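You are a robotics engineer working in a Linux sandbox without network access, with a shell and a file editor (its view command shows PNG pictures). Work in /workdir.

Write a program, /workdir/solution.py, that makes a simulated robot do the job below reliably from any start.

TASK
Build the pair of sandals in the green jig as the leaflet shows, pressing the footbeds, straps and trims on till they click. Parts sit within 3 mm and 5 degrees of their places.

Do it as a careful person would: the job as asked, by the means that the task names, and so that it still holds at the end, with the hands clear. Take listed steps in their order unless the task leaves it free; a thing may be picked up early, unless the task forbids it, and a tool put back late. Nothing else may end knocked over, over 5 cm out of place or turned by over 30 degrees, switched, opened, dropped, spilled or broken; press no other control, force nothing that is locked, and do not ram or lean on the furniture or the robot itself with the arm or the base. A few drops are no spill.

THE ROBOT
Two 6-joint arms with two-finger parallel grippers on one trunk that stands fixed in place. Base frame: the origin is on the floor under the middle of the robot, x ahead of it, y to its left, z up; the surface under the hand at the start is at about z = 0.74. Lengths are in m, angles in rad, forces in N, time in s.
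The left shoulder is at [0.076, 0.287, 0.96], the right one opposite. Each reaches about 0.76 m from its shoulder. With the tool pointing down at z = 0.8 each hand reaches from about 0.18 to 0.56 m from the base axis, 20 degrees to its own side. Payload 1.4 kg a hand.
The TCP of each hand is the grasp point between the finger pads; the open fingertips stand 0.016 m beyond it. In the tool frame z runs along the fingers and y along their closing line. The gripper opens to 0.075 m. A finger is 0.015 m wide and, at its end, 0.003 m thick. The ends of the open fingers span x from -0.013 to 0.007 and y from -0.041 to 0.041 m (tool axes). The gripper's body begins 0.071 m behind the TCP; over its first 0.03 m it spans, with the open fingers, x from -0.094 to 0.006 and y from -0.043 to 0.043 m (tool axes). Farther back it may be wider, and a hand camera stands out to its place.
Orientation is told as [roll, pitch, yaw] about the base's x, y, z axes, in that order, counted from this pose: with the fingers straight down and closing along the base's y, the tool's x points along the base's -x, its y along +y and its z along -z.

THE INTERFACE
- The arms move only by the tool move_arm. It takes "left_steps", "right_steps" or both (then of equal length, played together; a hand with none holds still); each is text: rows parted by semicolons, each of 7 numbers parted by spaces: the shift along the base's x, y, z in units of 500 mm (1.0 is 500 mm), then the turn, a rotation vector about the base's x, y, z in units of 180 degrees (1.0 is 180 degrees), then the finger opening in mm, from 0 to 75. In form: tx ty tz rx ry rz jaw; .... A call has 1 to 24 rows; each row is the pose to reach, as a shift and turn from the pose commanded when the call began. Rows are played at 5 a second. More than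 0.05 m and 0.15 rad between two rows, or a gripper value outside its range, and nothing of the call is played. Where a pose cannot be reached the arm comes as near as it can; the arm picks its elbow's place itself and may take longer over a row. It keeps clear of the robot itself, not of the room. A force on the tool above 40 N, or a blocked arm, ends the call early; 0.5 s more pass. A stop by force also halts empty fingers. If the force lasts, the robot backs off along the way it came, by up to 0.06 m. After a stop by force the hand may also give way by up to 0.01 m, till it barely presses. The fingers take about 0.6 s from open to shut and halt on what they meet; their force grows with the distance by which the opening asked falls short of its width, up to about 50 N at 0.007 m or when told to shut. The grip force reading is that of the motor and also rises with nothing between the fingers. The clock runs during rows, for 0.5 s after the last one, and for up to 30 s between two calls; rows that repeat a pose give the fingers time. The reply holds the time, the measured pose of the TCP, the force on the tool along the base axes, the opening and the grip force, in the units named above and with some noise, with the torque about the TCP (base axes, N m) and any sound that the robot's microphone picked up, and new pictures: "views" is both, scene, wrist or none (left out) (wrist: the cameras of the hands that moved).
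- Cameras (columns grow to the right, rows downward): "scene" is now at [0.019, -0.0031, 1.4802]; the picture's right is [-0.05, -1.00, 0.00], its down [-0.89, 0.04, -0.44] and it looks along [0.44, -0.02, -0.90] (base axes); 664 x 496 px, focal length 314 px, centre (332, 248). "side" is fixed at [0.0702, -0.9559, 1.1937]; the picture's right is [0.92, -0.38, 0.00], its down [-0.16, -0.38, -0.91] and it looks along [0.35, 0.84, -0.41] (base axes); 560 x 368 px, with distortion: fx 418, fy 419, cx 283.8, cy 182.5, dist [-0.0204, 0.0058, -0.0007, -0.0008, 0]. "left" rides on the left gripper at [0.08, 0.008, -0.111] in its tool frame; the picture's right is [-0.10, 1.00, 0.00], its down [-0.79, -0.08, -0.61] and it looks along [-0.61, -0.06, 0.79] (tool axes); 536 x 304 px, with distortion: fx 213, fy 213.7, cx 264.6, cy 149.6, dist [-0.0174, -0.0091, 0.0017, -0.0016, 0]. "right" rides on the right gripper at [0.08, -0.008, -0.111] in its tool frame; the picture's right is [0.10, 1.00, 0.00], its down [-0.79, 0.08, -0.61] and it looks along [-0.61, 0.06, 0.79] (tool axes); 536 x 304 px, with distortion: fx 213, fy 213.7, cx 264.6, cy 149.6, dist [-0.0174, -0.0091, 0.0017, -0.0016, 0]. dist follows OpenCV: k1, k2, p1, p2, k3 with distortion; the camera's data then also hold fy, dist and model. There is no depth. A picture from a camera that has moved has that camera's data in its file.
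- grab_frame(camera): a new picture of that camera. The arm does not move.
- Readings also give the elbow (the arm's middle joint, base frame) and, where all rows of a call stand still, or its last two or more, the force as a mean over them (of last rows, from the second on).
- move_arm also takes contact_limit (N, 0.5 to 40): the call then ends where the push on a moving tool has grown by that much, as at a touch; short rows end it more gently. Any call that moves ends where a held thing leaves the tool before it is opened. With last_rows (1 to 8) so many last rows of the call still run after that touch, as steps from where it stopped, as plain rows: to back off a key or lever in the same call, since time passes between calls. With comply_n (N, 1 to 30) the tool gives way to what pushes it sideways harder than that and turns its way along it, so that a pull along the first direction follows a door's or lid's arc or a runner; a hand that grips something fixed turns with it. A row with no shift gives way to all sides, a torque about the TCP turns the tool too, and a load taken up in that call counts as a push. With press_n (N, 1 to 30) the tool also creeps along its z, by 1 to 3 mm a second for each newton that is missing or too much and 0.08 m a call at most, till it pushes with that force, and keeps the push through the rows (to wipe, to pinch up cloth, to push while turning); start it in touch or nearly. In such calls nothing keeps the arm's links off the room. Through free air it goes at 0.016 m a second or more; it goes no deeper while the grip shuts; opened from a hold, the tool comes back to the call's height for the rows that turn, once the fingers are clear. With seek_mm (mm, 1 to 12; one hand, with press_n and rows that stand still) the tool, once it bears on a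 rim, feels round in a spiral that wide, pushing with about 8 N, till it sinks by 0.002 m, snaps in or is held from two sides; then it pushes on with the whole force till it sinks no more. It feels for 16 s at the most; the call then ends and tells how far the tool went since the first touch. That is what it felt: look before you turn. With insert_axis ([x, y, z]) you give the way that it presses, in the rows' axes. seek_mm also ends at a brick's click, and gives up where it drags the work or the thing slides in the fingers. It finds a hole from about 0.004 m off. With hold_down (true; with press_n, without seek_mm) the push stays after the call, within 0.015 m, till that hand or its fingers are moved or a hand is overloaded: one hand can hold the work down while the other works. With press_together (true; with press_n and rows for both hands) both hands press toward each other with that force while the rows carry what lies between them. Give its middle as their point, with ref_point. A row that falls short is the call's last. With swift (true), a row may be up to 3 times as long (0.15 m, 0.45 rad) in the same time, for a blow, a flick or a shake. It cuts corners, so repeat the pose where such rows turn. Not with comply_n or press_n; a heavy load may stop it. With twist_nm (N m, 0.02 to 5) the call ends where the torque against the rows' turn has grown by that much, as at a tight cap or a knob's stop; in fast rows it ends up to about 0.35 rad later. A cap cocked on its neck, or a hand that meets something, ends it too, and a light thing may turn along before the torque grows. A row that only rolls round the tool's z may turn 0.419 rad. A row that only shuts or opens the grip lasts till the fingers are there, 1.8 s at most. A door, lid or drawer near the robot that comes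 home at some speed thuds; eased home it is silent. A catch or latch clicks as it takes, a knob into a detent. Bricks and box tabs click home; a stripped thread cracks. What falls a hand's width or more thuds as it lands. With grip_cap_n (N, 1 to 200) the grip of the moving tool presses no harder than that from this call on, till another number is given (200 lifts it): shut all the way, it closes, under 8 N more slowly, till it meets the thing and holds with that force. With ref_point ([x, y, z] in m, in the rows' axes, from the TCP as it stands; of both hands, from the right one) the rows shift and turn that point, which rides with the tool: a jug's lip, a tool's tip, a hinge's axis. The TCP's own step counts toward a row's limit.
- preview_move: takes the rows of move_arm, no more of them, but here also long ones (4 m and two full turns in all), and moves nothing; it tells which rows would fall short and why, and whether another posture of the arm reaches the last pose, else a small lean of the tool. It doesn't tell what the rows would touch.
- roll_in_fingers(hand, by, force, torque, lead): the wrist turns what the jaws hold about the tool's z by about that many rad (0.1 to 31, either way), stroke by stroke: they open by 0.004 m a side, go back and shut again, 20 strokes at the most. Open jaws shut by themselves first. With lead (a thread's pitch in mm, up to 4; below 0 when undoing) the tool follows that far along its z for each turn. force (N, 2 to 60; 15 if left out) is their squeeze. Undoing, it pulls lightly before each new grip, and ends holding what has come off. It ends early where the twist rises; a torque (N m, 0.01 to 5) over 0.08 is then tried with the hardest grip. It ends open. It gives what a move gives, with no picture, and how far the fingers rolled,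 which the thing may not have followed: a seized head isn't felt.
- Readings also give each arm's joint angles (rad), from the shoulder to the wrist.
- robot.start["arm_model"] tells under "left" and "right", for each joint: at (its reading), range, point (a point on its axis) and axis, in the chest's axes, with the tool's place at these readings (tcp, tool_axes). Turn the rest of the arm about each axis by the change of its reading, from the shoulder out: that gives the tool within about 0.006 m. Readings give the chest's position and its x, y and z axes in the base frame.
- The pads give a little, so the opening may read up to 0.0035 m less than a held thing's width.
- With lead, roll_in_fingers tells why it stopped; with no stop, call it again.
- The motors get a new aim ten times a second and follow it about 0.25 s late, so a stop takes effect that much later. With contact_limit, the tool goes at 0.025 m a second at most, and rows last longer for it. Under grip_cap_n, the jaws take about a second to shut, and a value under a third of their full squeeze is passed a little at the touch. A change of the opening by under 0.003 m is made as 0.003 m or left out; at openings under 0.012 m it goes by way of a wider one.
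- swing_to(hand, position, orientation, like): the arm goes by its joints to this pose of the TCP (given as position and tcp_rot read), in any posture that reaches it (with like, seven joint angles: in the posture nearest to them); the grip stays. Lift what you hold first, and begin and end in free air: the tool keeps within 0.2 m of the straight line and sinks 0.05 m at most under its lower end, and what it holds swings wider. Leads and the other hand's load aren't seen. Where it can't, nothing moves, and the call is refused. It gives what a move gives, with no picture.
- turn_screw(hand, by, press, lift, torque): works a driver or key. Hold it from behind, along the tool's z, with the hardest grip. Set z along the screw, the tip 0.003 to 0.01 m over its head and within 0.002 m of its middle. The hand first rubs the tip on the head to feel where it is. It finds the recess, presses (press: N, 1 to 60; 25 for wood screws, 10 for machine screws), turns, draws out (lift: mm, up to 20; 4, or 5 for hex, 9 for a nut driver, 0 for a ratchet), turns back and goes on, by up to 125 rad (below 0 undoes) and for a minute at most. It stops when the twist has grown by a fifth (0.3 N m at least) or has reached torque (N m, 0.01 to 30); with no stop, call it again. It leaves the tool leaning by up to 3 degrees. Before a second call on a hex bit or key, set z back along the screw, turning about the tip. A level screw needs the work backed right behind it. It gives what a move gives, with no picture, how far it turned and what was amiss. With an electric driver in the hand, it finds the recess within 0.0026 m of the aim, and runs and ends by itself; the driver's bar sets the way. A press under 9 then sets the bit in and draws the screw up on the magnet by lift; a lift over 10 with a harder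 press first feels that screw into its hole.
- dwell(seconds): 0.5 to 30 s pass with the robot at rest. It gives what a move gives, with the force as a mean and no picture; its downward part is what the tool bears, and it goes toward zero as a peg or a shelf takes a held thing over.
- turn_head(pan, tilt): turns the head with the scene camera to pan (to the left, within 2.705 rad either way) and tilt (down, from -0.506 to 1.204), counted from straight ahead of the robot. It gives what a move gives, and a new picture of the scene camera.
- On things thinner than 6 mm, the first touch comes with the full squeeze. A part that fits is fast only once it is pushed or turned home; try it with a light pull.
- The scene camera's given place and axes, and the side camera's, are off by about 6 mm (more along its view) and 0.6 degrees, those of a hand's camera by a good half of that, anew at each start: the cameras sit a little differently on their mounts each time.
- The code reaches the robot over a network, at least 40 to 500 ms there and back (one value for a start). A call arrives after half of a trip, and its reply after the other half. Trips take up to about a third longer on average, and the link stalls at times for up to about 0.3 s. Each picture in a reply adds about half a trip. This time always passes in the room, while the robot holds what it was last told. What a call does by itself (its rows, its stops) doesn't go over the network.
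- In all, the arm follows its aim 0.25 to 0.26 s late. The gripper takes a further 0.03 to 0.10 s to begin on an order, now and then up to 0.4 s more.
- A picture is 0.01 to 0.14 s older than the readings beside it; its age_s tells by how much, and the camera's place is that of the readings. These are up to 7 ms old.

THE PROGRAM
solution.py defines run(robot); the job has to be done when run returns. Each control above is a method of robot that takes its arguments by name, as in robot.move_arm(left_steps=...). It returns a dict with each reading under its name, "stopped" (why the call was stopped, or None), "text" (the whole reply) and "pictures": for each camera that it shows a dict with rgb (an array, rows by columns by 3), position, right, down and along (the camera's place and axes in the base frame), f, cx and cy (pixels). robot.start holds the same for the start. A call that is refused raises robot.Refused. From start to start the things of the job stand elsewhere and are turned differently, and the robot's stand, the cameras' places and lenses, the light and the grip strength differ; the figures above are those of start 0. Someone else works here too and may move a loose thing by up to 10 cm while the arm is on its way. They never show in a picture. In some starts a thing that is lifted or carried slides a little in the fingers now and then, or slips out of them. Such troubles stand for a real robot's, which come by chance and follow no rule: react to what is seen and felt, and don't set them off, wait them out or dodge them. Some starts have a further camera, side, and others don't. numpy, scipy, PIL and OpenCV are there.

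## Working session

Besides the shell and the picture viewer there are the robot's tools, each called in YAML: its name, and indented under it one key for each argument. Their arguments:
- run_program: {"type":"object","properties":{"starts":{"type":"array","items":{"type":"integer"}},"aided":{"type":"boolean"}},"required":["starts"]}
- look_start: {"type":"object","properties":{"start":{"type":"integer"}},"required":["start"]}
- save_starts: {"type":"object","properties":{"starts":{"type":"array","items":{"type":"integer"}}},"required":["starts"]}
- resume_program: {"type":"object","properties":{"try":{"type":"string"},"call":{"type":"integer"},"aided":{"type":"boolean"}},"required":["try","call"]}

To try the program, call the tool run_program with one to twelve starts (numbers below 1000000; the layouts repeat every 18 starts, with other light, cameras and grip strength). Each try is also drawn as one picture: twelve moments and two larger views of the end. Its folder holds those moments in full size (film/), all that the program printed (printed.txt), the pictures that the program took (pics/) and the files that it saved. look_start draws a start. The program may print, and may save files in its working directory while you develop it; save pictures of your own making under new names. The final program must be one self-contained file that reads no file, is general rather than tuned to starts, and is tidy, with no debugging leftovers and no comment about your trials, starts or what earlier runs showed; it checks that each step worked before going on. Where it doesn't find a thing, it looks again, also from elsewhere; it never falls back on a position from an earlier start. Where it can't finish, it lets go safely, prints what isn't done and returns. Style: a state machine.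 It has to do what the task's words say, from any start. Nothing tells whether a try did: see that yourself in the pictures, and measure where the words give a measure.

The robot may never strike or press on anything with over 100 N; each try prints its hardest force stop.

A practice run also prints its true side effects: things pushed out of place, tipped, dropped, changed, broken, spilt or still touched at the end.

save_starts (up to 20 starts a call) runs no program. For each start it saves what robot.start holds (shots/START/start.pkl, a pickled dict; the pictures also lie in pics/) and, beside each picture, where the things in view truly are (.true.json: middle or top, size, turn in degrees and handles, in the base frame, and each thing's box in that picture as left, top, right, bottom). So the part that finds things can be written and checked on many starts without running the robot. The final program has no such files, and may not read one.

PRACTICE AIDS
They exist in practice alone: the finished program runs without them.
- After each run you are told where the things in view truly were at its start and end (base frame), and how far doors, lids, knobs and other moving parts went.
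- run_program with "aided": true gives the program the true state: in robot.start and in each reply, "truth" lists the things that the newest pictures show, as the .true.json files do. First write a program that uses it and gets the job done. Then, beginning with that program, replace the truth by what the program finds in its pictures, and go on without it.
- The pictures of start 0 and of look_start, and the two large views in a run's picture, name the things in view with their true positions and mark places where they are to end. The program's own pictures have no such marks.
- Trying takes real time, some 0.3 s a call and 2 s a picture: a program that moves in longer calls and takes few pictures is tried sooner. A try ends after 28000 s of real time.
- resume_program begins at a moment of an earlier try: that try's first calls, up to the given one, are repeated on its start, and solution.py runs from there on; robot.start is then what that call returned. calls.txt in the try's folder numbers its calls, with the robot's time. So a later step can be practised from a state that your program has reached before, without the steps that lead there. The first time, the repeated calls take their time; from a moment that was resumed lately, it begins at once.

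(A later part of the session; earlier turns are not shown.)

View /workdir/v/a.png

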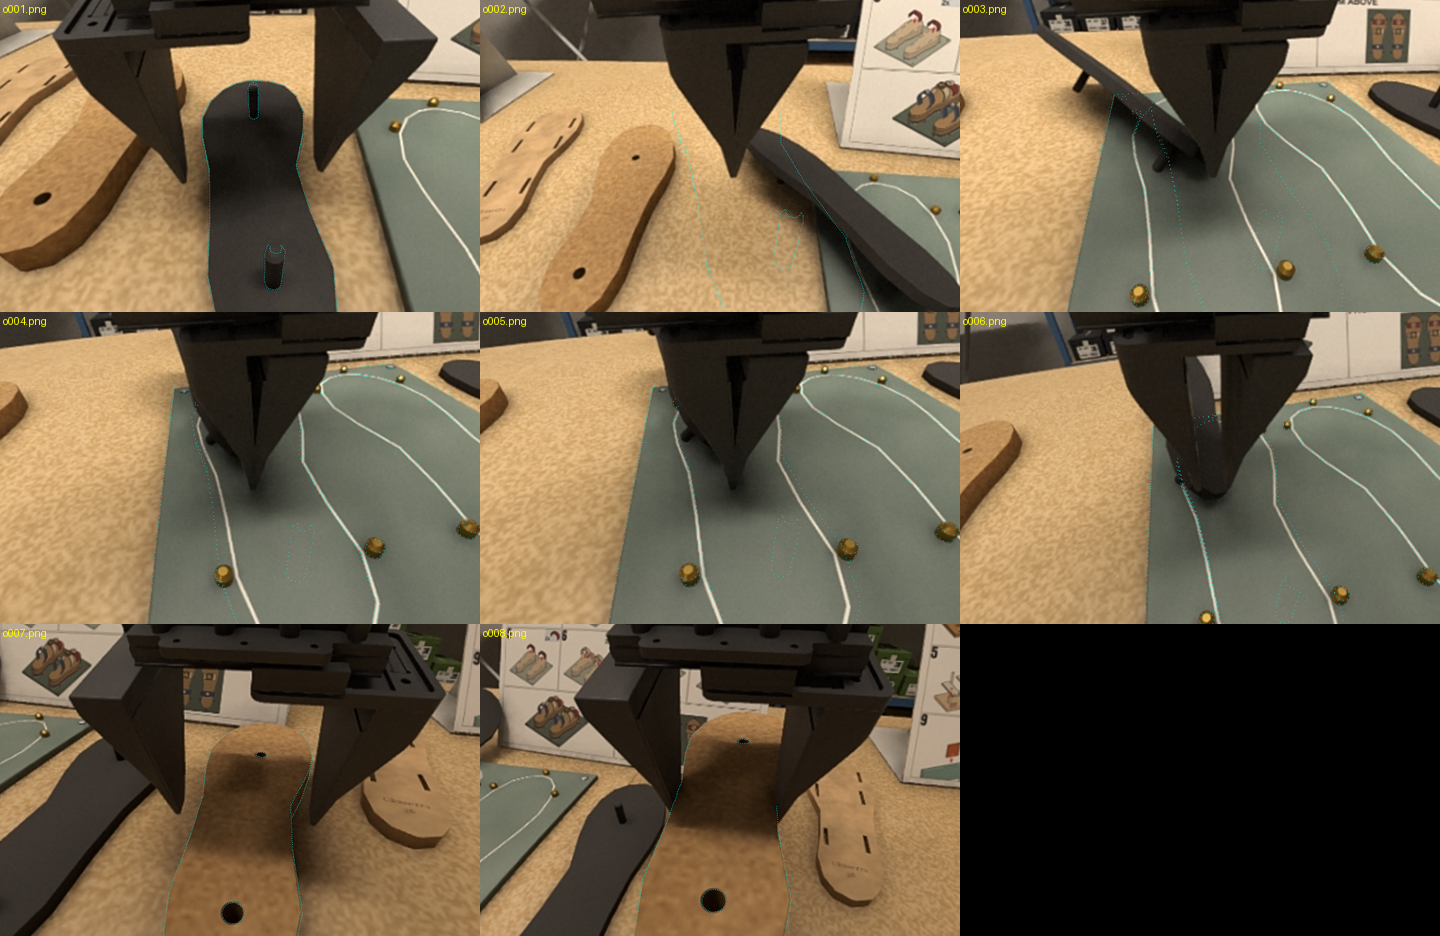

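```bash
cd /workdir; ls -la . src x; wc -l src/*.py x/*.py
```

```text
.:
total 302324
drwxr-xr-x  9 agent agent      4096 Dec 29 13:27 .
drwxr-xr-x 22 root  root       4096 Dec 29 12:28 ..
-rw-r--r--  1 agent agent  89327150 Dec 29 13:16 ba1.pkl
-rw-r--r--  1 agent agent  89382678 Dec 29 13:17 ba2.pkl
-rw-r--r--  1 agent agent       138 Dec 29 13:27 build.py
-rw-r--r--  1 agent agent     41591 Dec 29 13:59 core.py
-rw-r--r--  1 agent agent       758 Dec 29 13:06 k1.py
-rw-r--r--  1 agent agent       531 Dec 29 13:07 k2.py
-rw-r--r--  1 agent agent       218 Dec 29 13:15 k3.py
-rw-r--r--  1 agent agent       610 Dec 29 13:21 k4.py
-rw-r--r--  1 agent agent       771 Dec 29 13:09 mont.py
drwxr-xr-x  2 agent agent      4096 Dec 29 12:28 pics
drwxr-xr-x 14 agent agent      4096 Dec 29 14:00 runs
drwxr-xr-x 20 agent agent      4096 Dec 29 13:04 shots
-rw-r--r--  1 agent agent       379 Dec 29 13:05 show.py
-rw-r--r--  1 agent agent     50324 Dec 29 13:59 solution.py
drwxr-xr-x  2 agent agent      4096 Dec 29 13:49 src
drwxr-xr-x  3 agent agent      4096 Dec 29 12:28 start0
drwxr-xr-x  2 agent agent      4096 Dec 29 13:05 v
-rw-r--r--  1 agent agent 130698085 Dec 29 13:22 views.pkl
drwxr-xr-x  2 agent agent      4096 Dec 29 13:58 x

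src:
total 60
drwxr-xr-x 2 agent agent  4096 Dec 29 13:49 .
drwxr-xr-x 9 agent agent  4096 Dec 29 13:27 ..
-rw-r--r-- 1 agent agent  2172 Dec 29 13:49 a_geometry.py
-rw-r--r-- 1 agent agent  3437 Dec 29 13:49 b_kinematics.py
-rw-r--r-- 1 agent agent  4703 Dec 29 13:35 c_mesh.py
-rw-r--r-- 1 agent agent  6435 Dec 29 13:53 d_parts.py
-rw-r--r-- 1 agent agent 12986 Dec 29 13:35 e_vision.py
-rw-r--r-- 1 agent agent 11858 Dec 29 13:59 f_arm.py

x:
total 152
drwxr-xr-x 2 agent agent 4096 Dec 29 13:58 .
drwxr-xr-x 9 agent agent 4096 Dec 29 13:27 ..
-rw-r--r-- 1 agent agent 3400 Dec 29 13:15 ba1.py
-rw-r--r-- 1 agent agent 1696 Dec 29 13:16 ba2.py
-rw-r--r-- 1 agent agent 2604 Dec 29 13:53 c1.py
-rw-r--r-- 1 agent agent 1625 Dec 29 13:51 c2.py
-rw-r--r-- 1 agent agent 1961 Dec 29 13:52 c3.py
-rw-r--r-- 1 agent agent 2115 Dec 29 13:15 cv0.py
-rw-r--r-- 1 agent agent 1487 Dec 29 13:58 dev.py
-rw-r--r-- 1 agent agent  554 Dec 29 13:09 e1.py
-rw-r--r-- 1 agent agent 2516 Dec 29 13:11 e2.py
-rw-r--r-- 1 agent agent 2254 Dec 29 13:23 e3.py
-rw-r--r-- 1 agent agent 3204 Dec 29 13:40 e4.py
-rw-r--r-- 1 agent agent 2656 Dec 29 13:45 e5.py
-rw-r--r-- 1 agent agent 7246 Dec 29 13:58 e6.py
-rw-r--r-- 1 agent agent  623 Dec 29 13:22 k5.py
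-rw-r--r-- 1 agent agent 1035 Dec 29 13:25 k6.py
-rw-r--r-- 1 agent agent 1188 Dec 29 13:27 k7.py
-rw-r--r-- 1 agent agent 2385 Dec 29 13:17 kin1.py
-rw-r--r-- 1 agent agent 1454 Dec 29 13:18 kin2.py
-rw-r--r-- 1 agent agent 1860 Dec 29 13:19 kin3.py
-rw-r--r-- 1 agent agent 1725 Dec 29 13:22 kin4.py
-rw-r--r-- 1 agent agent 3415 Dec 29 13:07 lib0.py
-rw-r--r-- 1 agent agent 1269 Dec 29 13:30 s1.py
-rw-r--r-- 1 agent agent  957 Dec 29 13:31 s2.py
-rw-r--r-- 1 agent agent  420 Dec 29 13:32 s3.py
-rw-r--r-- 1 agent agent 1040 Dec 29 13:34 s4.py
-rw-r--r-- 1 agent agent  934 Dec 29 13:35 s5.py
-rw-r--r-- 1 agent agent  874 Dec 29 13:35 s6.py
-rw-r--r-- 1 agent agent 1869 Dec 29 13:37 s7.py
-rw-r--r-- 1 agent agent 2345 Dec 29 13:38 s8.py
-rw-r--r-- 1 agent agent 4911 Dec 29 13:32 sf.py
-rw-r--r-- 1 agent agent  196 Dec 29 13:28 t1.py
-rw-r--r-- 1 agent agent  547 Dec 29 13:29 t2.py
-rw-r--r-- 1 agent agent 1068 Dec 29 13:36 t3.py
-rw-r--r-- 1 agent agent  809 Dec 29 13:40 t4.py
    81 src/a_geometry.py
    70 src/b_kinematics.py
   107 src/c_mesh.py
   136 src/d_parts.py
   240 src/e_vision.py
   243 src/f_arm.py
    57 x/ba1.py
    31 x/ba2.py
    37 x/c1.py
    23 x/c2.py
    37 x/c3.py
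    35 x/cv0.py
    28 x/dev.py
    11 x/e1.py
    43 x/e2.py
    42 x/e3.py
    53 x/e4.py
    54 x/e5.py
    93 x/e6.py
    11 x/k5.py
    14 x/k6.py
    20 x/k7.py
    41 x/kin1.py
    29 x/kin2.py
    32 x/kin3.py
    31 x/kin4.py
    69 x/lib0.py
    25 x/s1.py
    18 x/s2.py
     7 x/s3.py
    18 x/s4.py
    15 x/s5.py
    17 x/s6.py
    36 x/s7.py
    43 x/s8.py
    69 x/sf.py
     4 x/t1.py
    13 x/t2.py
    16 x/t3.py
    16 x/t4.py
  1965 total
```

```bash
cd /workdir; cat src/a_geometry.py src/b_kinematics.py src/c_mesh.py src/d_parts.py
```

```text
import functools
import itertools
from dataclasses import dataclass, field
from typing import NamedTuple

import cv2
import numpy as np
from scipy import ndimage
from scipy.spatial import cKDTree
from scipy.spatial.transform import Rotation

cv2.setNumThreads(1)

MM = 0.001
DEG = np.pi / 180
TABLE = 0.74
SIDES = (1, -1)
NAMES = {1: "left", -1: "right"}


# ---------------------------------------------------------------- rigid motions

def pose(rotation=np.eye(3), position=(0, 0, 0)):
    matrix = np.eye(4)
    matrix[:3, :3] = rotation
    matrix[:3, 3] = position
    return matrix


def shift(x=0.0, y=0.0, z=0.0):
    return pose(position=(x, y, z))


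def turn(x=0.0, y=0.0, z=0.0):
    """The turn about a rotation vector, as a pose."""
    return pose(cv2.Rodrigues(np.array([x, y, z], float))[0])


def invert(matrix):
    return pose(matrix[:3, :3].T, -matrix[:3, :3].T @ matrix[:3, 3])


def apply(matrix, points):
    return np.asarray(points) @ matrix[:3, :3].T + matrix[:3, 3]


def from_vector(vector):
    return shift(*vector[:3]) @ turn(*vector[3:])


def to_vector(matrix):
    return np.r_[matrix[:3, 3], Rotation.from_matrix(matrix[:3, :3]).as_rotvec()]


def offset(start, end):
    """Shift and rotation vector from one pose to another, in the base axes."""
    return np.r_[end[:3, 3] - start[:3, 3], to_vector(end @ invert(start))[3:]]


def displaced(start, vector):
    """The pose shifted, and turned about its own origin, in the base axes."""
    return pose(turn(*vector[3:])[:3, :3] @ start[:3, :3], start[:3, 3] + vector[:3])


def heading(matrix):
    return np.arctan2(matrix[1, 0], matrix[0, 0])


def norm(vectors):
    return np.linalg.norm(vectors, axis=-1)


def spread(shifts, turns):
    """Uncertainty of a pose along and about its own axes, in mm and degrees."""
    return np.diag(np.r_[np.broadcast_to(shifts, 3) * MM, np.broadcast_to(turns, 3) * DEG])


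def reframe(matrix):
    """Maps small motions told in the frame `matrix` to the frame that `matrix` is told in."""
    rotation, position = matrix[:3, :3], matrix[:3, 3]
    return np.block([[rotation, np.cross(position, rotation.T).T], [np.zeros((3, 3)), rotation]])


# ---------------------------------------------------------------- the arm's geometry

LINKS = np.array([(0.06, 0.3, 0.96), (0.02, 0, 0), (0, 0, 0.264), (0.245, 0, 0.06), (0.074, 0, 0), (0, 0, 0)])
JOINT_AXES = np.eye(3)[[2, 1, 1, 1, 2, 0]]
FLANGE = pose([[0, 0, 1], [0, 1, 0], [-1, 0, 0]], (0.1663, 0, -0.044))
LOWEST = np.array([-2.58, -1.536, -1.536, -1.536, -1.536, -2.059])
HIGHEST = np.array([2.58, 2.059, 1.483, 1.536, 1.536, 2.059])
STRAIGHT_ELBOW = np.arctan2(0.06, 0.245) - np.pi / 2
MASSES = np.array([1.47, 0.98, 0.47, 0.4, 0.7])
STIFFNESS = np.array([80, 80, 80, 10, 10, 10])
DOWNWARD = turn(y=np.pi)


def chain(side, joints):
    """The tool's pose, the joints' places and their axes; `joints` may hold many postures."""
    joints = np.asarray(joints)
    frame = np.broadcast_to(np.eye(4), (*joints.shape[:-1], 4, 4))
    places, axes = [], []
    for link, axis, angle in zip(LINKS * (1, side, 1), JOINT_AXES, np.moveaxis(joints, -1, 0)):
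        cross = np.pad(np.cross(np.eye(3), axis), (0, 1))
        sine, cosine = np.sin(angle)[..., None, None], np.cos(angle)[..., None, None]
        frame = frame @ (shift(*link) + sine * cross + (1 - cosine) * (cross @ cross))
        places.append(frame[..., :3, 3])
        axes.append(frame[..., :3, :3] @ axis)
    return frame @ FLANGE, np.stack(places, -2), np.stack(axes, -2)


def solve(side, tool):
    """The joint angles for one or many poses of the tool; out of reach, the elbow is straight."""
    frame = tool @ invert(FLANGE)
    x, y, z = np.moveaxis(frame[..., :3, 3] - LINKS[0] * (1, side, 1), -1, 0)
    azimuth = np.arctan2(y, x)
    cosine, sine = np.cos(azimuth)[..., None], np.sin(azimuth)[..., None]
    outward = cosine * frame[..., 0, :3] + sine * frame[..., 1, :3]
    sideways = cosine * frame[..., 1, :3] - sine * frame[..., 0, :3]
    pitch = np.arctan2(-frame[..., 2, 0], outward[..., 0])
    reach = np.hypot(x, y) - LINKS[1, 0] - LINKS[4, 0] * np.cos(pitch)
    rise = z + LINKS[4, 0] * np.sin(pitch)
    upper, lower = norm(LINKS[2:4])
    bend = np.arccos(np.clip((reach ** 2 + rise ** 2 - upper ** 2 - lower ** 2) / (2 * upper * lower), -1, 1))
    shoulder = np.arctan2(reach, rise) - np.arctan2(lower * np.sin(bend), upper + lower * np.cos(bend))
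    elbow = bend + STRAIGHT_ELBOW
    return np.stack([azimuth, shoulder, elbow, pitch - shoulder - elbow, np.arcsin(np.clip(sideways[..., 0], -1, 1)),
                     np.arctan2(-sideways[..., 2], sideways[..., 1])], -1)


def leeway(joints):
    """How far a posture is from the joints' limits and from a straight elbow, in rad."""
    limits = np.minimum(joints - LOWEST, HIGHEST - joints).min(-1)
    return np.minimum(limits, (joints[..., 2] - STRAIGHT_ELBOW - 0.4) / 2)


def screws(side, joints):
    """Shift of the base origin and turn that each joint gives the hand, as columns."""
    _, places, axes = chain(side, joints)
    return np.c_[np.cross(places, axes), axes].T


def torques(side, joints, point, force):
    """What a force at a point does about each joint."""
    return np.r_[force, np.cross(point, force)] @ screws(side, joints)


def weight_torques(side, joints):
    tool, places, axes = chain(side, joints)
    centres = np.vstack([(places[1:5] + places[2:]) / 2, apply(tool, (-0.035, 0, -0.1))])
    moments = np.cross(centres[None] - places[:, None], (0, 0, -9.81)) * MASSES[:, None]
    return np.triu(np.einsum("jkc,jc->jk", moments, axes), -1).sum(1)


# ---------------------------------------------------------------- surfaces

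class Shape:
    """A triangle mesh with a colour for each face, made of lofts and flat marks."""

    def __init__(self, pieces, shiny=False):
        self.channel_weights = (0.1, 1, 1) if shiny else (1, 1, 1)
        points, faces, colours = [], [], []
        for vertices, triangles, material in pieces:
            faces.append(np.array(triangles) + sum(map(len, points)))
            points.append(vertices)
            colours += [COLOURS[material]] * len(triangles)
        self.points, self.faces = np.vstack(points), np.vstack(faces)
        self.colours = np.array(colours)
        corners = self.points[self.faces]
        normals = np.cross(corners[:, 1] - corners[:, 0], corners[:, 2] - corners[:, 0])
        self.normals = normals / np.maximum(norm(normals), 1e-15)[:, None]
        owners = {}
        for index, face in enumerate(self.faces.tolist()):
            for pair in zip(face, face[1:] + face[:1]):
                owners.setdefault(tuple(sorted(pair)), []).append(index)
        self.edges = np.array(list(owners))
        self.edge_faces = np.array([(found[0], found[-1]) for found in owners.values()])
        first, second = self.edge_faces.T
        self.sharp = (first == second) | ((self.normals[first] * self.normals[second]).sum(1) < 0.6)

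    def shades(self, placement):
        """Each face's colour, lit from above, as a share of the bench's colour."""
        rise = (self.normals @ placement[2, :3])[:, None]
        top, wall = self.colours[:, 0], self.colours[:, 1]
        return np.where(rise > 0, wall + (top - wall) * rise, wall * (1 + 0.3 * rise))


def fan(ring):
    """Triangles that fill a simple polygon in the xy plane, by clipping its ears."""
    def area(a, b, c):
        return (b[0] - a[0]) * (c[1] - a[1]) - (b[1] - a[1]) * (c[0] - a[0])

    left = list(range(len(ring)))
    sense = np.sign(sum(area(ring[0], a, b) for a, b in zip(ring[1:], ring[2:])))
    triangles = []
    while len(left) > 3:
        for k in range(len(left)):
            ear = [left[k - 1], left[k], left[(k + 1) % len(left)]]
            a, b, c = ring[ear]
            if sense * area(a, b, c) > 0 and not any(
                    min(sense * area(*side, ring[i]) for side in ((a, b), (b, c), (c, a))) > 0
                    for i in left if i not in ear):
                break
        triangles.append(ear)
        left.remove(ear[1])
    return np.array(triangles + [left])


def loft(rings, material, capped=True):
    """A solid through rings of equally many points, given in mm."""
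    rings = np.array(rings, float) * MM
    count, size = rings.shape[:2]
    cap = fan(rings[0]) if size > 4 else np.array([[0, 1, 2], [0, 2, 3]])
    triangles = [*cap[:, ::-1], *(cap + (count - 1) * size)] if capped else []
    for ring, k in itertools.product(range(count - 1), range(size)):
        a, b = ring * size + k, ring * size + (k + 1) % size
        triangles += [(a, b, b + size), (a, b + size, a + size)]
    points, triangles = rings.reshape(-1, 3), np.array(triangles)
    inside_out = np.linalg.det(points[triangles]).sum() < 0
    return points, triangles[:, ::-1] if inside_out else triangles, material


def level(outline, height):
    return np.c_[outline, np.full(len(outline), height)]


def prism(outline, bottom, top, material):
    return loft([level(outline, bottom), level(outline, top)], material)


def mark(outline, height, material):
    """A flat patch that faces up, just over a surface."""
    points = level(outline, height + 0.05) * MM
    triangles = fan(points)
    a, b, c = points[triangles[0]]
    return points, triangles if np.cross(b - a, c - a)[2] > 0 else triangles[:, ::-1], material


def circle(radius, centre=(0, 0), corners=12):
    angles = np.arange(corners) * 2 * np.pi / corners
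    return np.c_[np.cos(angles), np.sin(angles)] * radius + centre


def rectangle(x0, x1, y0, y1):
    return np.array([(x0, y0), (x1, y0), (x1, y1), (x0, y1)], float)


def turned_solid(profile, centre, material, corners=12):
    """A solid of revolution from (radius, height) pairs."""
    return loft([level(circle(r, centre, corners), z) for r, z in profile], material)


def border(line, width, closed=False):
    """The line moved to its right by `width`, with mitred corners."""
    ends = (line[-1], line[0]) if closed else (2 * line[0] - line[1], 2 * line[-1] - line[-2])
    steps = np.diff(np.vstack([ends[0], line, ends[1]]), axis=0)
    normals = steps[:, ::-1] * (1, -1) / norm(steps)[:, None]
    mitres = (normals[1:] + normals[:-1]) / (1 + (normals[1:] * normals[:-1]).sum(1))[:, None]
    return line + mitres * np.reshape(width, (-1, 1))


# ---------------------------------------------------------------- the parts, in mm
# A part's frame: x toward the toe, y to the left, z up from its underside, as it sits in the sandal.

COLOURS = {
    "jig": ((0.55, 0.72, 0.90), (0.25, 0.30, 0.33)),
    "line": ((1.02, 1.20, 1.55), (1.02, 1.20, 1.55)),
    "brass": ((0.90, 0.85, 0.55), (0.62, 0.52, 0.27)),
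    "steel": ((0.80, 0.92, 1.25), (0.45, 0.45, 0.50)),
    "outsole": ((0.34, 0.38, 0.47), (0.18, 0.17, 0.15)),
    "cork": ((0.94, 0.86, 0.75), (0.53, 0.44, 0.32)),
    "footbed": ((0.99, 0.96, 0.94), (0.60, 0.52, 0.43)),
    "hole": ((0.22, 0.17, 0.12), (0.22, 0.17, 0.12)),
    "toe": ((0.74, 0.35, 0.47), (0.53, 0.27, 0.25)),
    "instep": ((1.10, 1.17, 1.35), (0.67, 0.64, 0.59)),
    "ankle": ((0.38, 0.48, 0.80), (0.25, 0.28, 0.38)),
    "petal": ((0.98, 1.12, 1.42), (0.62, 0.62, 0.70)),
    "gripper": ((0.36, 0.40, 0.52), (0.27, 0.27, 0.31)),
}

SOLE = np.array([(117.5, 0.0), (112.8, 13.7), (100.8, 26.7), (79.6, 37.6), (51.7, 43.2), (23.6, 40.4), (-11.6, 33.0),
                 (-47.0, 30.3), (-79.8, 29.3), (-100.8, 23.8), (-112.7, 14.5), (-117.5, 0.0), (-112.5, -14.4),
                 (-100.9, -23.7), (-79.7, -28.2), (-46.8, -24.5), (-11.8, -23.7), (23.7, -35.5), (51.8, -42.0),
                 (80.1, -40.6), (100.7, -33.5), (112.7, -19.5)])

SOLE_HEIGHTS = {"outsole": 6, "cork": 20, "footbed": 10.5}
PEGS = ((49, 0), (-84.4, 0))
PINS = ((123.4, 0), (85, 40.8), (85, -45.2), (-80.2, 35), (-80.2, -33.9), (-123.4, 0))
SANDAL_SPACING = 58.1
PLATE = 6.5


class Strap(NamedTuple):
    """Where along the sandal it stands, its width, and the middle line of one leg."""
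    station: float
    band: float
    tab: float
    wide: float
    shoulder: float
    crown: float


STRAPS = {"toe": Strap(71.9, 24, 30.1, 30.8, 16.5, 35.6), "instep": Strap(26.1, 26, 26.8, 30.1, 24.8, 51.5),
          "ankle": Strap(-51.5, 22, 19.6, 29.7, 34, 69.6)}
TAB, WALL, POST = 7.6, 3, 4.8
TRIMS = {"flower": "toe", "buckle": "instep", "dome": "ankle"}
KINDS = (*SOLE_HEIGHTS, *STRAPS, *TRIMS)

# Cross sections of a finger: tool z, then inner and outer y beyond the opening, then x of its back and front.
FINGER = np.array([(15.8, 0.15, 2.85, -4.9, 5.7), (2.7, 0.1, 5.15, -16.8, 5.75), (-11.5, 1.05, 7.4, -30.2, 6.05),
                   (-47.2, 2.75, 22.2, -60.2, 6.2), (-62, 4.2, 22, -62, 6.2)])


def sole_shape(kind, side):
    height = SOLE_HEIGHTS[kind]
    pieces = [prism(SOLE * (1, side), 0, height, kind)]
    if kind == "outsole":
        pieces += [turned_solid([(3.8, height), (3.8, 32), (2.3, 35)], peg, kind, 8) for peg in PEGS]
    elif kind == "cork":
        pieces += [mark(circle(4.5, peg), height, "hole") for peg in PEGS]
    else:
        for strap, leg in itertools.product(STRAPS.values(), SIDES):
            slot = rectangle(-0.6 - strap.band / 2, 0.6 + strap.band / 2, -2.1, 2.1)
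            pieces.append(mark(slot + (strap.station, leg * strap.tab), height, "hole"))
    return Shape(pieces)


def strap_shape(kind):
    _, band, tab, wide, shoulder, crown = STRAPS[kind]
    angles = np.linspace(0, np.pi / 2, 6)
    arch = np.c_[7.6 + (wide - 7.6) * np.cos(angles), shoulder + (crown - shoulder) * np.sin(angles)]
    half = np.vstack([[(tab, 0), (tab, 2), (tab, TAB)], arch])
    line = np.vstack([half, half[::-1] * (-1, 1)])
    taper = np.r_[0.4, np.ones(len(line) - 2), 0.4]
    outer, inner = border(line, taper * WALL / 2), border(line, -taper * WALL / 2)
    rings = [[(-x, *a), (x, *a), (x, *b), (-x, *b)] for x, a, b in zip(band / 2 - 1 + taper, outer, inner)]
    top = crown + WALL / 2
    return Shape([loft(rings, kind), prism(circle(2.2, corners=8), top, top + POST, "brass")])


def ball(radius, half_height, centre, material):
    angles = np.radians([-70, -35, 0, 35, 70])
    profile = np.c_[radius * np.cos(angles), centre[2] + half_height * np.sin(angles)]
    return turned_solid(profile, centre[:2], material, 10)


def trim_shape(kind):
    if kind == "flower":
        petals = [ball(4.85, 2, (y, x, 5.5), "petal") for x, y in circle(9.35, corners=6)]
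        return Shape([*petals, prism(circle(7), 0, 5.5, "petal"), ball(4.2, 3, (0, 0, 7), "brass")])
    if kind == "buckle":
        corners = np.array([(1, 1), (-1, 1), (-1, -1), (1, -1)]) * (7, 9.5)
        path = np.vstack([circle(5.5, corner)[(3 * k + np.arange(4)) % 12] for k, corner in enumerate(corners)])
        rings = [level(border(path, 1.8 * np.sin(angle), True), 7 - 1.8 * np.cos(angle))
                 for angle in np.linspace(0, 2 * np.pi, 9)]
        return Shape([loft(rings, "brass", False), prism(circle(7.2), 0, 5.6, "brass"),
                      prism(rectangle(-12.5, 12.5, -2.7, 2.7), 5.6, 8.5, "brass")], shiny=True)
    angles = np.radians([0, 25, 50, 75])
    profile = [(7.5, 0), (7.5, 5.9), *np.c_[8 * np.cos(angles), 6 + 6 * np.sin(angles)]]
    return Shape([turned_solid(profile, (0, 0), "steel", 16)], shiny=True)


@functools.cache
def shape_of(kind, side):
    return sole_shape(kind, side) if kind in SOLE_HEIGHTS else strap_shape(kind) if kind in STRAPS else trim_shape(kind)


def jig_shape():
    pieces = [prism(rectangle(-134.8, 134.8, -124.8, 124.8), -PLATE, 0, "jig")]
    for side in SIDES:
        outline = SOLE * 1.004 + (0, SANDAL_SPACING)
        pieces += [mark(border(outline, 0.75, True) * (1, side), 0, "line"),
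                   mark(border(outline, -0.4, True) * (1, side), 0.05, "jig")]
        pieces += [prism(circle(3.65, (x, (y + SANDAL_SPACING) * side), 8), 0, 5, "brass") for x, y in PINS]
        pieces += [mark(circle(4, (123 * end, 113 * side), 8), 1, "line") for end in SIDES]
    return Shape(pieces)


JIG = jig_shape()
FINGERS = {leg: Shape([loft([level(rectangle(back, front, leg * inner, leg * outer), z)
                             for z, inner, outer, back, front in FINGER], "gripper")]) for leg in SIDES}


def fingers(tool, opening):
    return [(FINGERS[leg], tool @ shift(y=leg * opening / 2)) for leg in SIDES]


def seat(kind, side):
    """Where a part belongs, in the jig's frame."""
    if kind in TRIMS:
        return seat(TRIMS[kind], side) @ shift(z=(STRAPS[TRIMS[kind]].crown + WALL / 2) * MM)
    if kind in STRAPS:
        return seat("footbed", side) @ shift(STRAPS[kind].station * MM, 0, (SOLE_HEIGHTS["footbed"] - TAB) * MM)
    below = sum(SOLE_HEIGHTS[layer] for layer in KINDS[:KINDS.index(kind)])
    return shift(0, side * SANDAL_SPACING * MM, below * MM)
```

```bash
cd /workdir; cat src/e_vision.py
```

```text
# ---------------------------------------------------------------- fitting shapes to pictures

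STEP = 0.5
TEMPLATE = np.arange(-3.25, 3.3, STEP)
CHANNELS = np.array([[1, 1, 1], [6, -6, 0], [0, 6, -6]]) / 3


class Picture:
    """One camera picture with its lens, its pose and the gripper parts that stand before it."""

    def __init__(self, data):
        self.rgb = np.asarray(data["rgb"], np.float32)
        self.size = np.array(self.rgb.shape[1::-1])
        self.focal = np.array([data["f"], data.get("fy", data["f"])], float)
        self.centre = np.array([data["cx"], data["cy"]], float)
        self.lens = np.array(data.get("dist", np.zeros(5)), float)
        axes = np.c_[data["right"], data["down"], data["along"]]
        self.pose = pose(Rotation.from_matrix(axes).as_matrix(), data["position"])
        self.blocked = np.zeros(self.rgb.shape[:2], np.uint8)

    def pixels(self, local):
        """Pixels of points told in the camera's frame."""
        x, y = np.moveaxis(np.clip(local[..., :2] / np.maximum(local[..., 2:], 1e-3), -1.7, 1.7), -1, 0)
        k1, k2, p1, p2, _ = self.lens
        r = np.minimum(x * x + y * y, 2.8)
        gain = 1 + k1 * r + k2 * r * r
        return np.stack([x * gain + 2 * p1 * x * y + p2 * (r + 2 * x * x),
                         y * gain + p1 * (r + 2 * y * y) + 2 * p2 * x * y], -1) * self.focal + self.centre

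    def project(self, points):
        return self.pixels(apply(invert(self.pose), points))

    def sees(self, pixels, margin=2):
        inside = ((pixels >= margin) & (pixels <= self.size - 1 - margin)).all(-1)
        u, v = np.moveaxis(np.clip(np.rint(pixels), 0, self.size - 1).astype(int), -1, 0)
        return inside & (self.blocked[v, u] == 0)

    def block(self, points, margin):
        """Leaves out what lies behind the convex hull of these points."""
        local = apply(invert(self.pose), points)
        if (local[:, 2] > 0.02).sum() > 2:
            hull = cv2.convexHull(np.rint(self.pixels(local[local[:, 2] > 0.02])).astype(np.int32))
            cv2.fillConvexPoly(self.blocked, hull, 1)
            cv2.polylines(self.blocked, [hull], True, 1, 2 * margin + 1)

    def sample(self, pixels):
        grid = pixels.reshape(len(pixels), -1, 2).astype(np.float32)
        values = cv2.remap(self.rgb, grid, None, cv2.INTER_LINEAR, borderMode=cv2.BORDER_REPLICATE)
        return values.reshape(*pixels.shape[:-1], 3)


def cast(camera, bodies, rays):
    """Inverse depth and expected colour along rays (x, y, 1) of a camera; the bench lies behind all."""
    corners, colours = [], []
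    for shape, placement in bodies:
        corners.append(apply(invert(camera) @ placement, shape.points)[shape.faces])
        colours.append(shape.shades(placement))
    corners, colours = np.vstack(corners), np.vstack(colours)
    volume = np.linalg.det(corners)
    keep = (volume < -1e-14) & (corners[..., 2].max(1) > 0.01)
    corners, colours, volume = corners[keep], colours[keep], volume[keep]
    flat = corners[..., :2] / np.maximum(corners[..., 2:], 1e-4)
    low, high = flat.min(1), flat.max(1)
    weights = np.cross(np.roll(corners, -1, 1), np.roll(corners, -2, 1)) / volume[:, None, None]
    nearness, seen = np.zeros(len(rays)), np.ones((len(rays), 3))
    cells = np.floor(rays[:, :2] / 0.15) @ (1000, 1)
    for cell in np.unique(cells):
        chosen = np.flatnonzero(cells == cell)
        bundle = rays[chosen]
        near = np.flatnonzero(((high >= bundle[:, :2].min(0)) & (low <= bundle[:, :2].max(0))).all(1))
        if len(near):
            a, b, c = (bundle @ weights[near, k].T for k in range(3))
            hits = np.where((a >= 0) & (b >= 0) & (c >= 0), a + b + c, 0)
            nearness[chosen] = hits.max(1)
            seen[chosen] = np.where(nearness[chosen, None] > 0, colours[near[hits.argmax(1)]], 1)
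    return nearness, seen


class Contour:
    """Points on the visible edges of bodies, and how well the picture shows each edge beside its point."""

    def __init__(self, picture, bodies, others=(), count=350):
        self.picture = picture
        ends, index = self.edges(bodies)
        spans = norm(np.diff(picture.pixels(ends), axis=1)[:, 0])
        total = np.r_[0, np.cumsum(spans)]
        pitch = max(1.5, total[-1] / count)
        marks = np.arange(pitch / 2, total[-1], pitch)
        edge = np.searchsorted(total, marks) - 1
        share = (marks - total[edge]) / spans[edge]
        direction = ends[edge, 1] - ends[edge, 0]
        local = ends[edge, 0] + direction * share[:, None]
        pixels = picture.pixels(local)
        tangent = picture.pixels(local + direction * 0.01) - pixels
        tangent /= np.maximum(norm(tangent), 1e-9)[:, None]
        self.local, self.pixels, self.normal = local, pixels, tangent[:, ::-1] * (1, -1)
        self.source = np.c_[index[edge], share]
        self.pitch = pitch
        self.keep(picture.sees(pixels, 4) & (local[:, 2] > 0.03) & (norm(tangent) > 0.5))
        if len(self.local):
            self.expect([*bodies, *others])

    def edges(self, bodies):
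        ends, index = [], []
        for number, (shape, placement) in enumerate(bodies):
            relative = invert(self.picture.pose) @ placement
            local = apply(relative, shape.points)
            facing = ((shape.normals @ relative[:3, :3].T) * local[shape.faces[:, 0]]).sum(1) < 0
            first, second = facing[shape.edge_faces].T
            drawn = (first != second) | (shape.sharp & first)
            drawn &= local[shape.edges, 2].max(1) > 0.03
            ends.append(local[shape.edges[drawn]])
            index.append(np.c_[np.full(drawn.sum(), number), shape.edges[drawn]])
        return np.vstack(ends), np.vstack(index)

    def keep(self, chosen):
        for name in ("local", "pixels", "normal", "source"):
            setattr(self, name, getattr(self, name)[chosen])

    def expect(self, bodies):
        """Drops hidden points, and keeps the change of colour that is due across each of the others."""
        rays = self.local / self.local[:, 2:]
        nearness, _ = cast(self.picture.pose, bodies, rays)
        shown = nearness < 1 / (self.local[:, 2] - 1 * MM)
        self.keep(shown)
        across = np.c_[self.normal / self.picture.focal, np.zeros(shown.sum())]
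        fans = rays[shown, None] + across[:, None] * TEMPLATE[:, None]
        colours = cast(self.picture.pose, bodies, fans.reshape(-1, 3))[1].reshape(fans.shape)
        slope = ndimage.gaussian_filter1d(colours, 1.0 / STEP, axis=1, order=1, mode="nearest")
        slope /= colours.mean(1, keepdims=True) + 0.05
        trust = np.array([shape.channel_weights for shape, _ in bodies])[self.source[:, 0].astype(int), None]
        weights = (slope @ CHANNELS.T * trust) @ CHANNELS * np.exp(-TEMPLATE ** 2 / 10)[:, None]
        power = (weights * slope).sum((1, 2))
        strong = power > 0.003
        self.keep(strong)
        self.template = weights[strong] / power[strong, None, None]
        self.worth = power[strong] / (power[strong] + 0.015)

    def search(self, reach):
        """Rates each place across the edges, and finds the edge-like ones to a part of a pixel."""
        half = int(reach / STEP)
        self.places = np.arange(-half, half + 1) * STEP
        wide = np.arange(-half, half + len(TEMPLATE)) * STEP + TEMPLATE[0]
        line = self.pixels[:, None] + self.normal[:, None] * wide[:, None]
        tangent = self.normal[:, None, ::-1] * (1, -1)
        colours = sum(self.picture.sample(line + tangent * k) for k in (-1.2, 0, 1.2)) / 3
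        slope = ndimage.gaussian_filter1d(colours, 0.5 / STEP, axis=1, order=1, mode="nearest")
        windows = np.lib.stride_tricks.sliding_window_view(slope, len(TEMPLATE), axis=1)
        response = np.einsum("ntcs,nsc->ntc", windows, self.template)
        light = np.lib.stride_tricks.sliding_window_view(colours, len(TEMPLATE), axis=1).mean(-1) + 10
        clear = np.lib.stride_tricks.sliding_window_view(self.picture.sees(line), len(TEMPLATE), axis=1)
        before, match, after = ((np.roll(response, k, 1) / light).sum(-1) for k in (1, 0, -1))
        self.open = clear[..., 3:-3].all(-1)
        peak = (match > before) & (match >= after) & (match > 0.2) & self.open
        peak[:, [0, -1]] = False
        self.found = self.places + STEP * np.clip((after - before) / (4 * match - 2 * before - 2 * after + 1e-9), -1, 1)
        self.rating = np.where(peak, np.clip(match / 0.6, 0, 1) * np.clip(3 / np.maximum(match, 1), 0, 1), 0)

    def motion(self, frame):
        """How far each point moves across its edge for small motions of the frame, in pixels."""
        relative = invert(self.picture.pose) @ frame
        arms = apply(invert(relative), self.local)
        slope = np.stack([((self.picture.pixels(self.local + axis * 1e-5) - self.pixels) * self.normal).sum(1)
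                          for axis in relative[:3, :3].T], 1) / 1e-5
        return np.c_[slope, np.cross(arms, slope)]


@dataclass
class Estimate:
    """A pose, its uncertainty about its own axes, and the share of its edges that the picture bears out."""
    pose: np.ndarray
    doubt: np.ndarray
    support: float = 0.0
    length: float = 0.0


def settle(slopes, found, rating, worth, start, pull, widths):
    """Robust least squares from `start`: each point goes to the best edge near where it is due."""
    state, rows = start, np.arange(len(slopes))
    for width in widths:
        misses = found - (slopes @ state)[:, None]
        closeness = rating / (1 + (misses / width) ** 2) ** 2
        best = closeness.argmax(1)
        weights = worth * closeness[rows, best] / max(width, 0.6) ** 2
        information = slopes.T @ (slopes * weights[:, None]) + np.eye(len(state))
        state = np.linalg.solve(information, slopes.T @ (weights * found[rows, best]) + pull)
    agreement = (rating * np.exp(-(found - (slopes @ state)[:, None]) ** 2 / 1.3)).max(1)
    return state, information, agreement


def fit(pictures, bodies, frame, doubt, others=(), rounds=3, count=350):
    """The pose of a frame that carries `bodies`, from its edges in pictures and a prior guess."""
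    state = np.zeros(doubt.shape[1])
    information = np.eye(len(state))
    result = Estimate(frame, doubt)
    for attempt in range(rounds):
        placed = [(shape, result.pose @ placement) for shape, placement in bodies]
        contours = [Contour(picture, placed, others, count) for picture in pictures]
        contours = [contour for contour in contours if len(contour.local) > 5]
        if not contours:
            return Estimate(frame, doubt)
        slopes = np.vstack([contour.motion(result.pose) for contour in contours]) @ doubt
        reach = np.clip(2.5 * np.percentile(norm(slopes), 90) + 2, 4, 30) if attempt == 0 else 4
        for contour in contours:
            contour.search(reach)
        found, rating, worth, clear = (np.concatenate([getattr(contour, name) for contour in contours])
                                       for name in ("found", "rating", "worth", "open"))
        pitch = np.concatenate([np.full(len(contour.local), contour.pitch) for contour in contours])
        worth = worth * np.minimum(pitch, 5) / 5
        starts = best_guesses(slopes, rating, worth, reach) if reach > 4 else [np.zeros(len(state))]
        widths = (2, 1.5, 1, 1, 0.6, 0.6) if attempt == 0 else (1.2, 0.8, 0.6, 0.5, 0.5)
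        trials = [settle(slopes, found, rating, worth, start, -state, widths) for start in starts]
        step, information, agreement = max(
            trials, key=lambda trial: trial[2] @ worth - 0.25 * np.sum((state + trial[0]) ** 2))
        state = state + step
        judged = clear[:, clear.shape[1] // 2] * worth
        result = Estimate(frame @ from_vector(doubt @ state), doubt,
                          agreement @ judged / max(judged.sum(), 1e-9), judged.sum() * 5)
    result.doubt = doubt @ np.linalg.cholesky(np.linalg.inv(information))
    return result


def best_guesses(slopes, rating, worth, reach):
    """Starting points spread over the prior, chosen by how many edges they meet."""
    strengths, directions = np.linalg.svd(slopes / np.sqrt(len(slopes)), full_matrices=False)[1:]
    loose = directions[strengths > 0.7]
    guesses = np.random.default_rng(0).normal(size=(min(3000, 12 ** len(loose) + 20), len(loose))) * 1.2 @ loose
    guesses[0] = 0
    width = np.clip(reach / 8, 1.0, 3.0)
    soft = np.minimum(ndimage.gaussian_filter1d(rating, width / STEP, axis=1) * 2.5 * width / STEP, 1)
    soft = np.pad(soft - soft.mean(1, keepdims=True), ((0, 0), (1, 1)))
    columns = np.clip(np.rint(guesses @ slopes.T / STEP).astype(int) + soft.shape[1] // 2, 0, soft.shape[1] - 1)
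    scores = soft[np.arange(len(slopes)), columns] @ worth - 0.25 * (guesses ** 2).sum(1)
    chosen = [guesses[0]]
    for guess in guesses[np.argsort(-scores)[:60]]:
        if len(chosen) < 7 and all(np.std(slopes @ (guess - other)) > 1.5 for other in chosen):
            chosen.append(guess)
    return chosen
```

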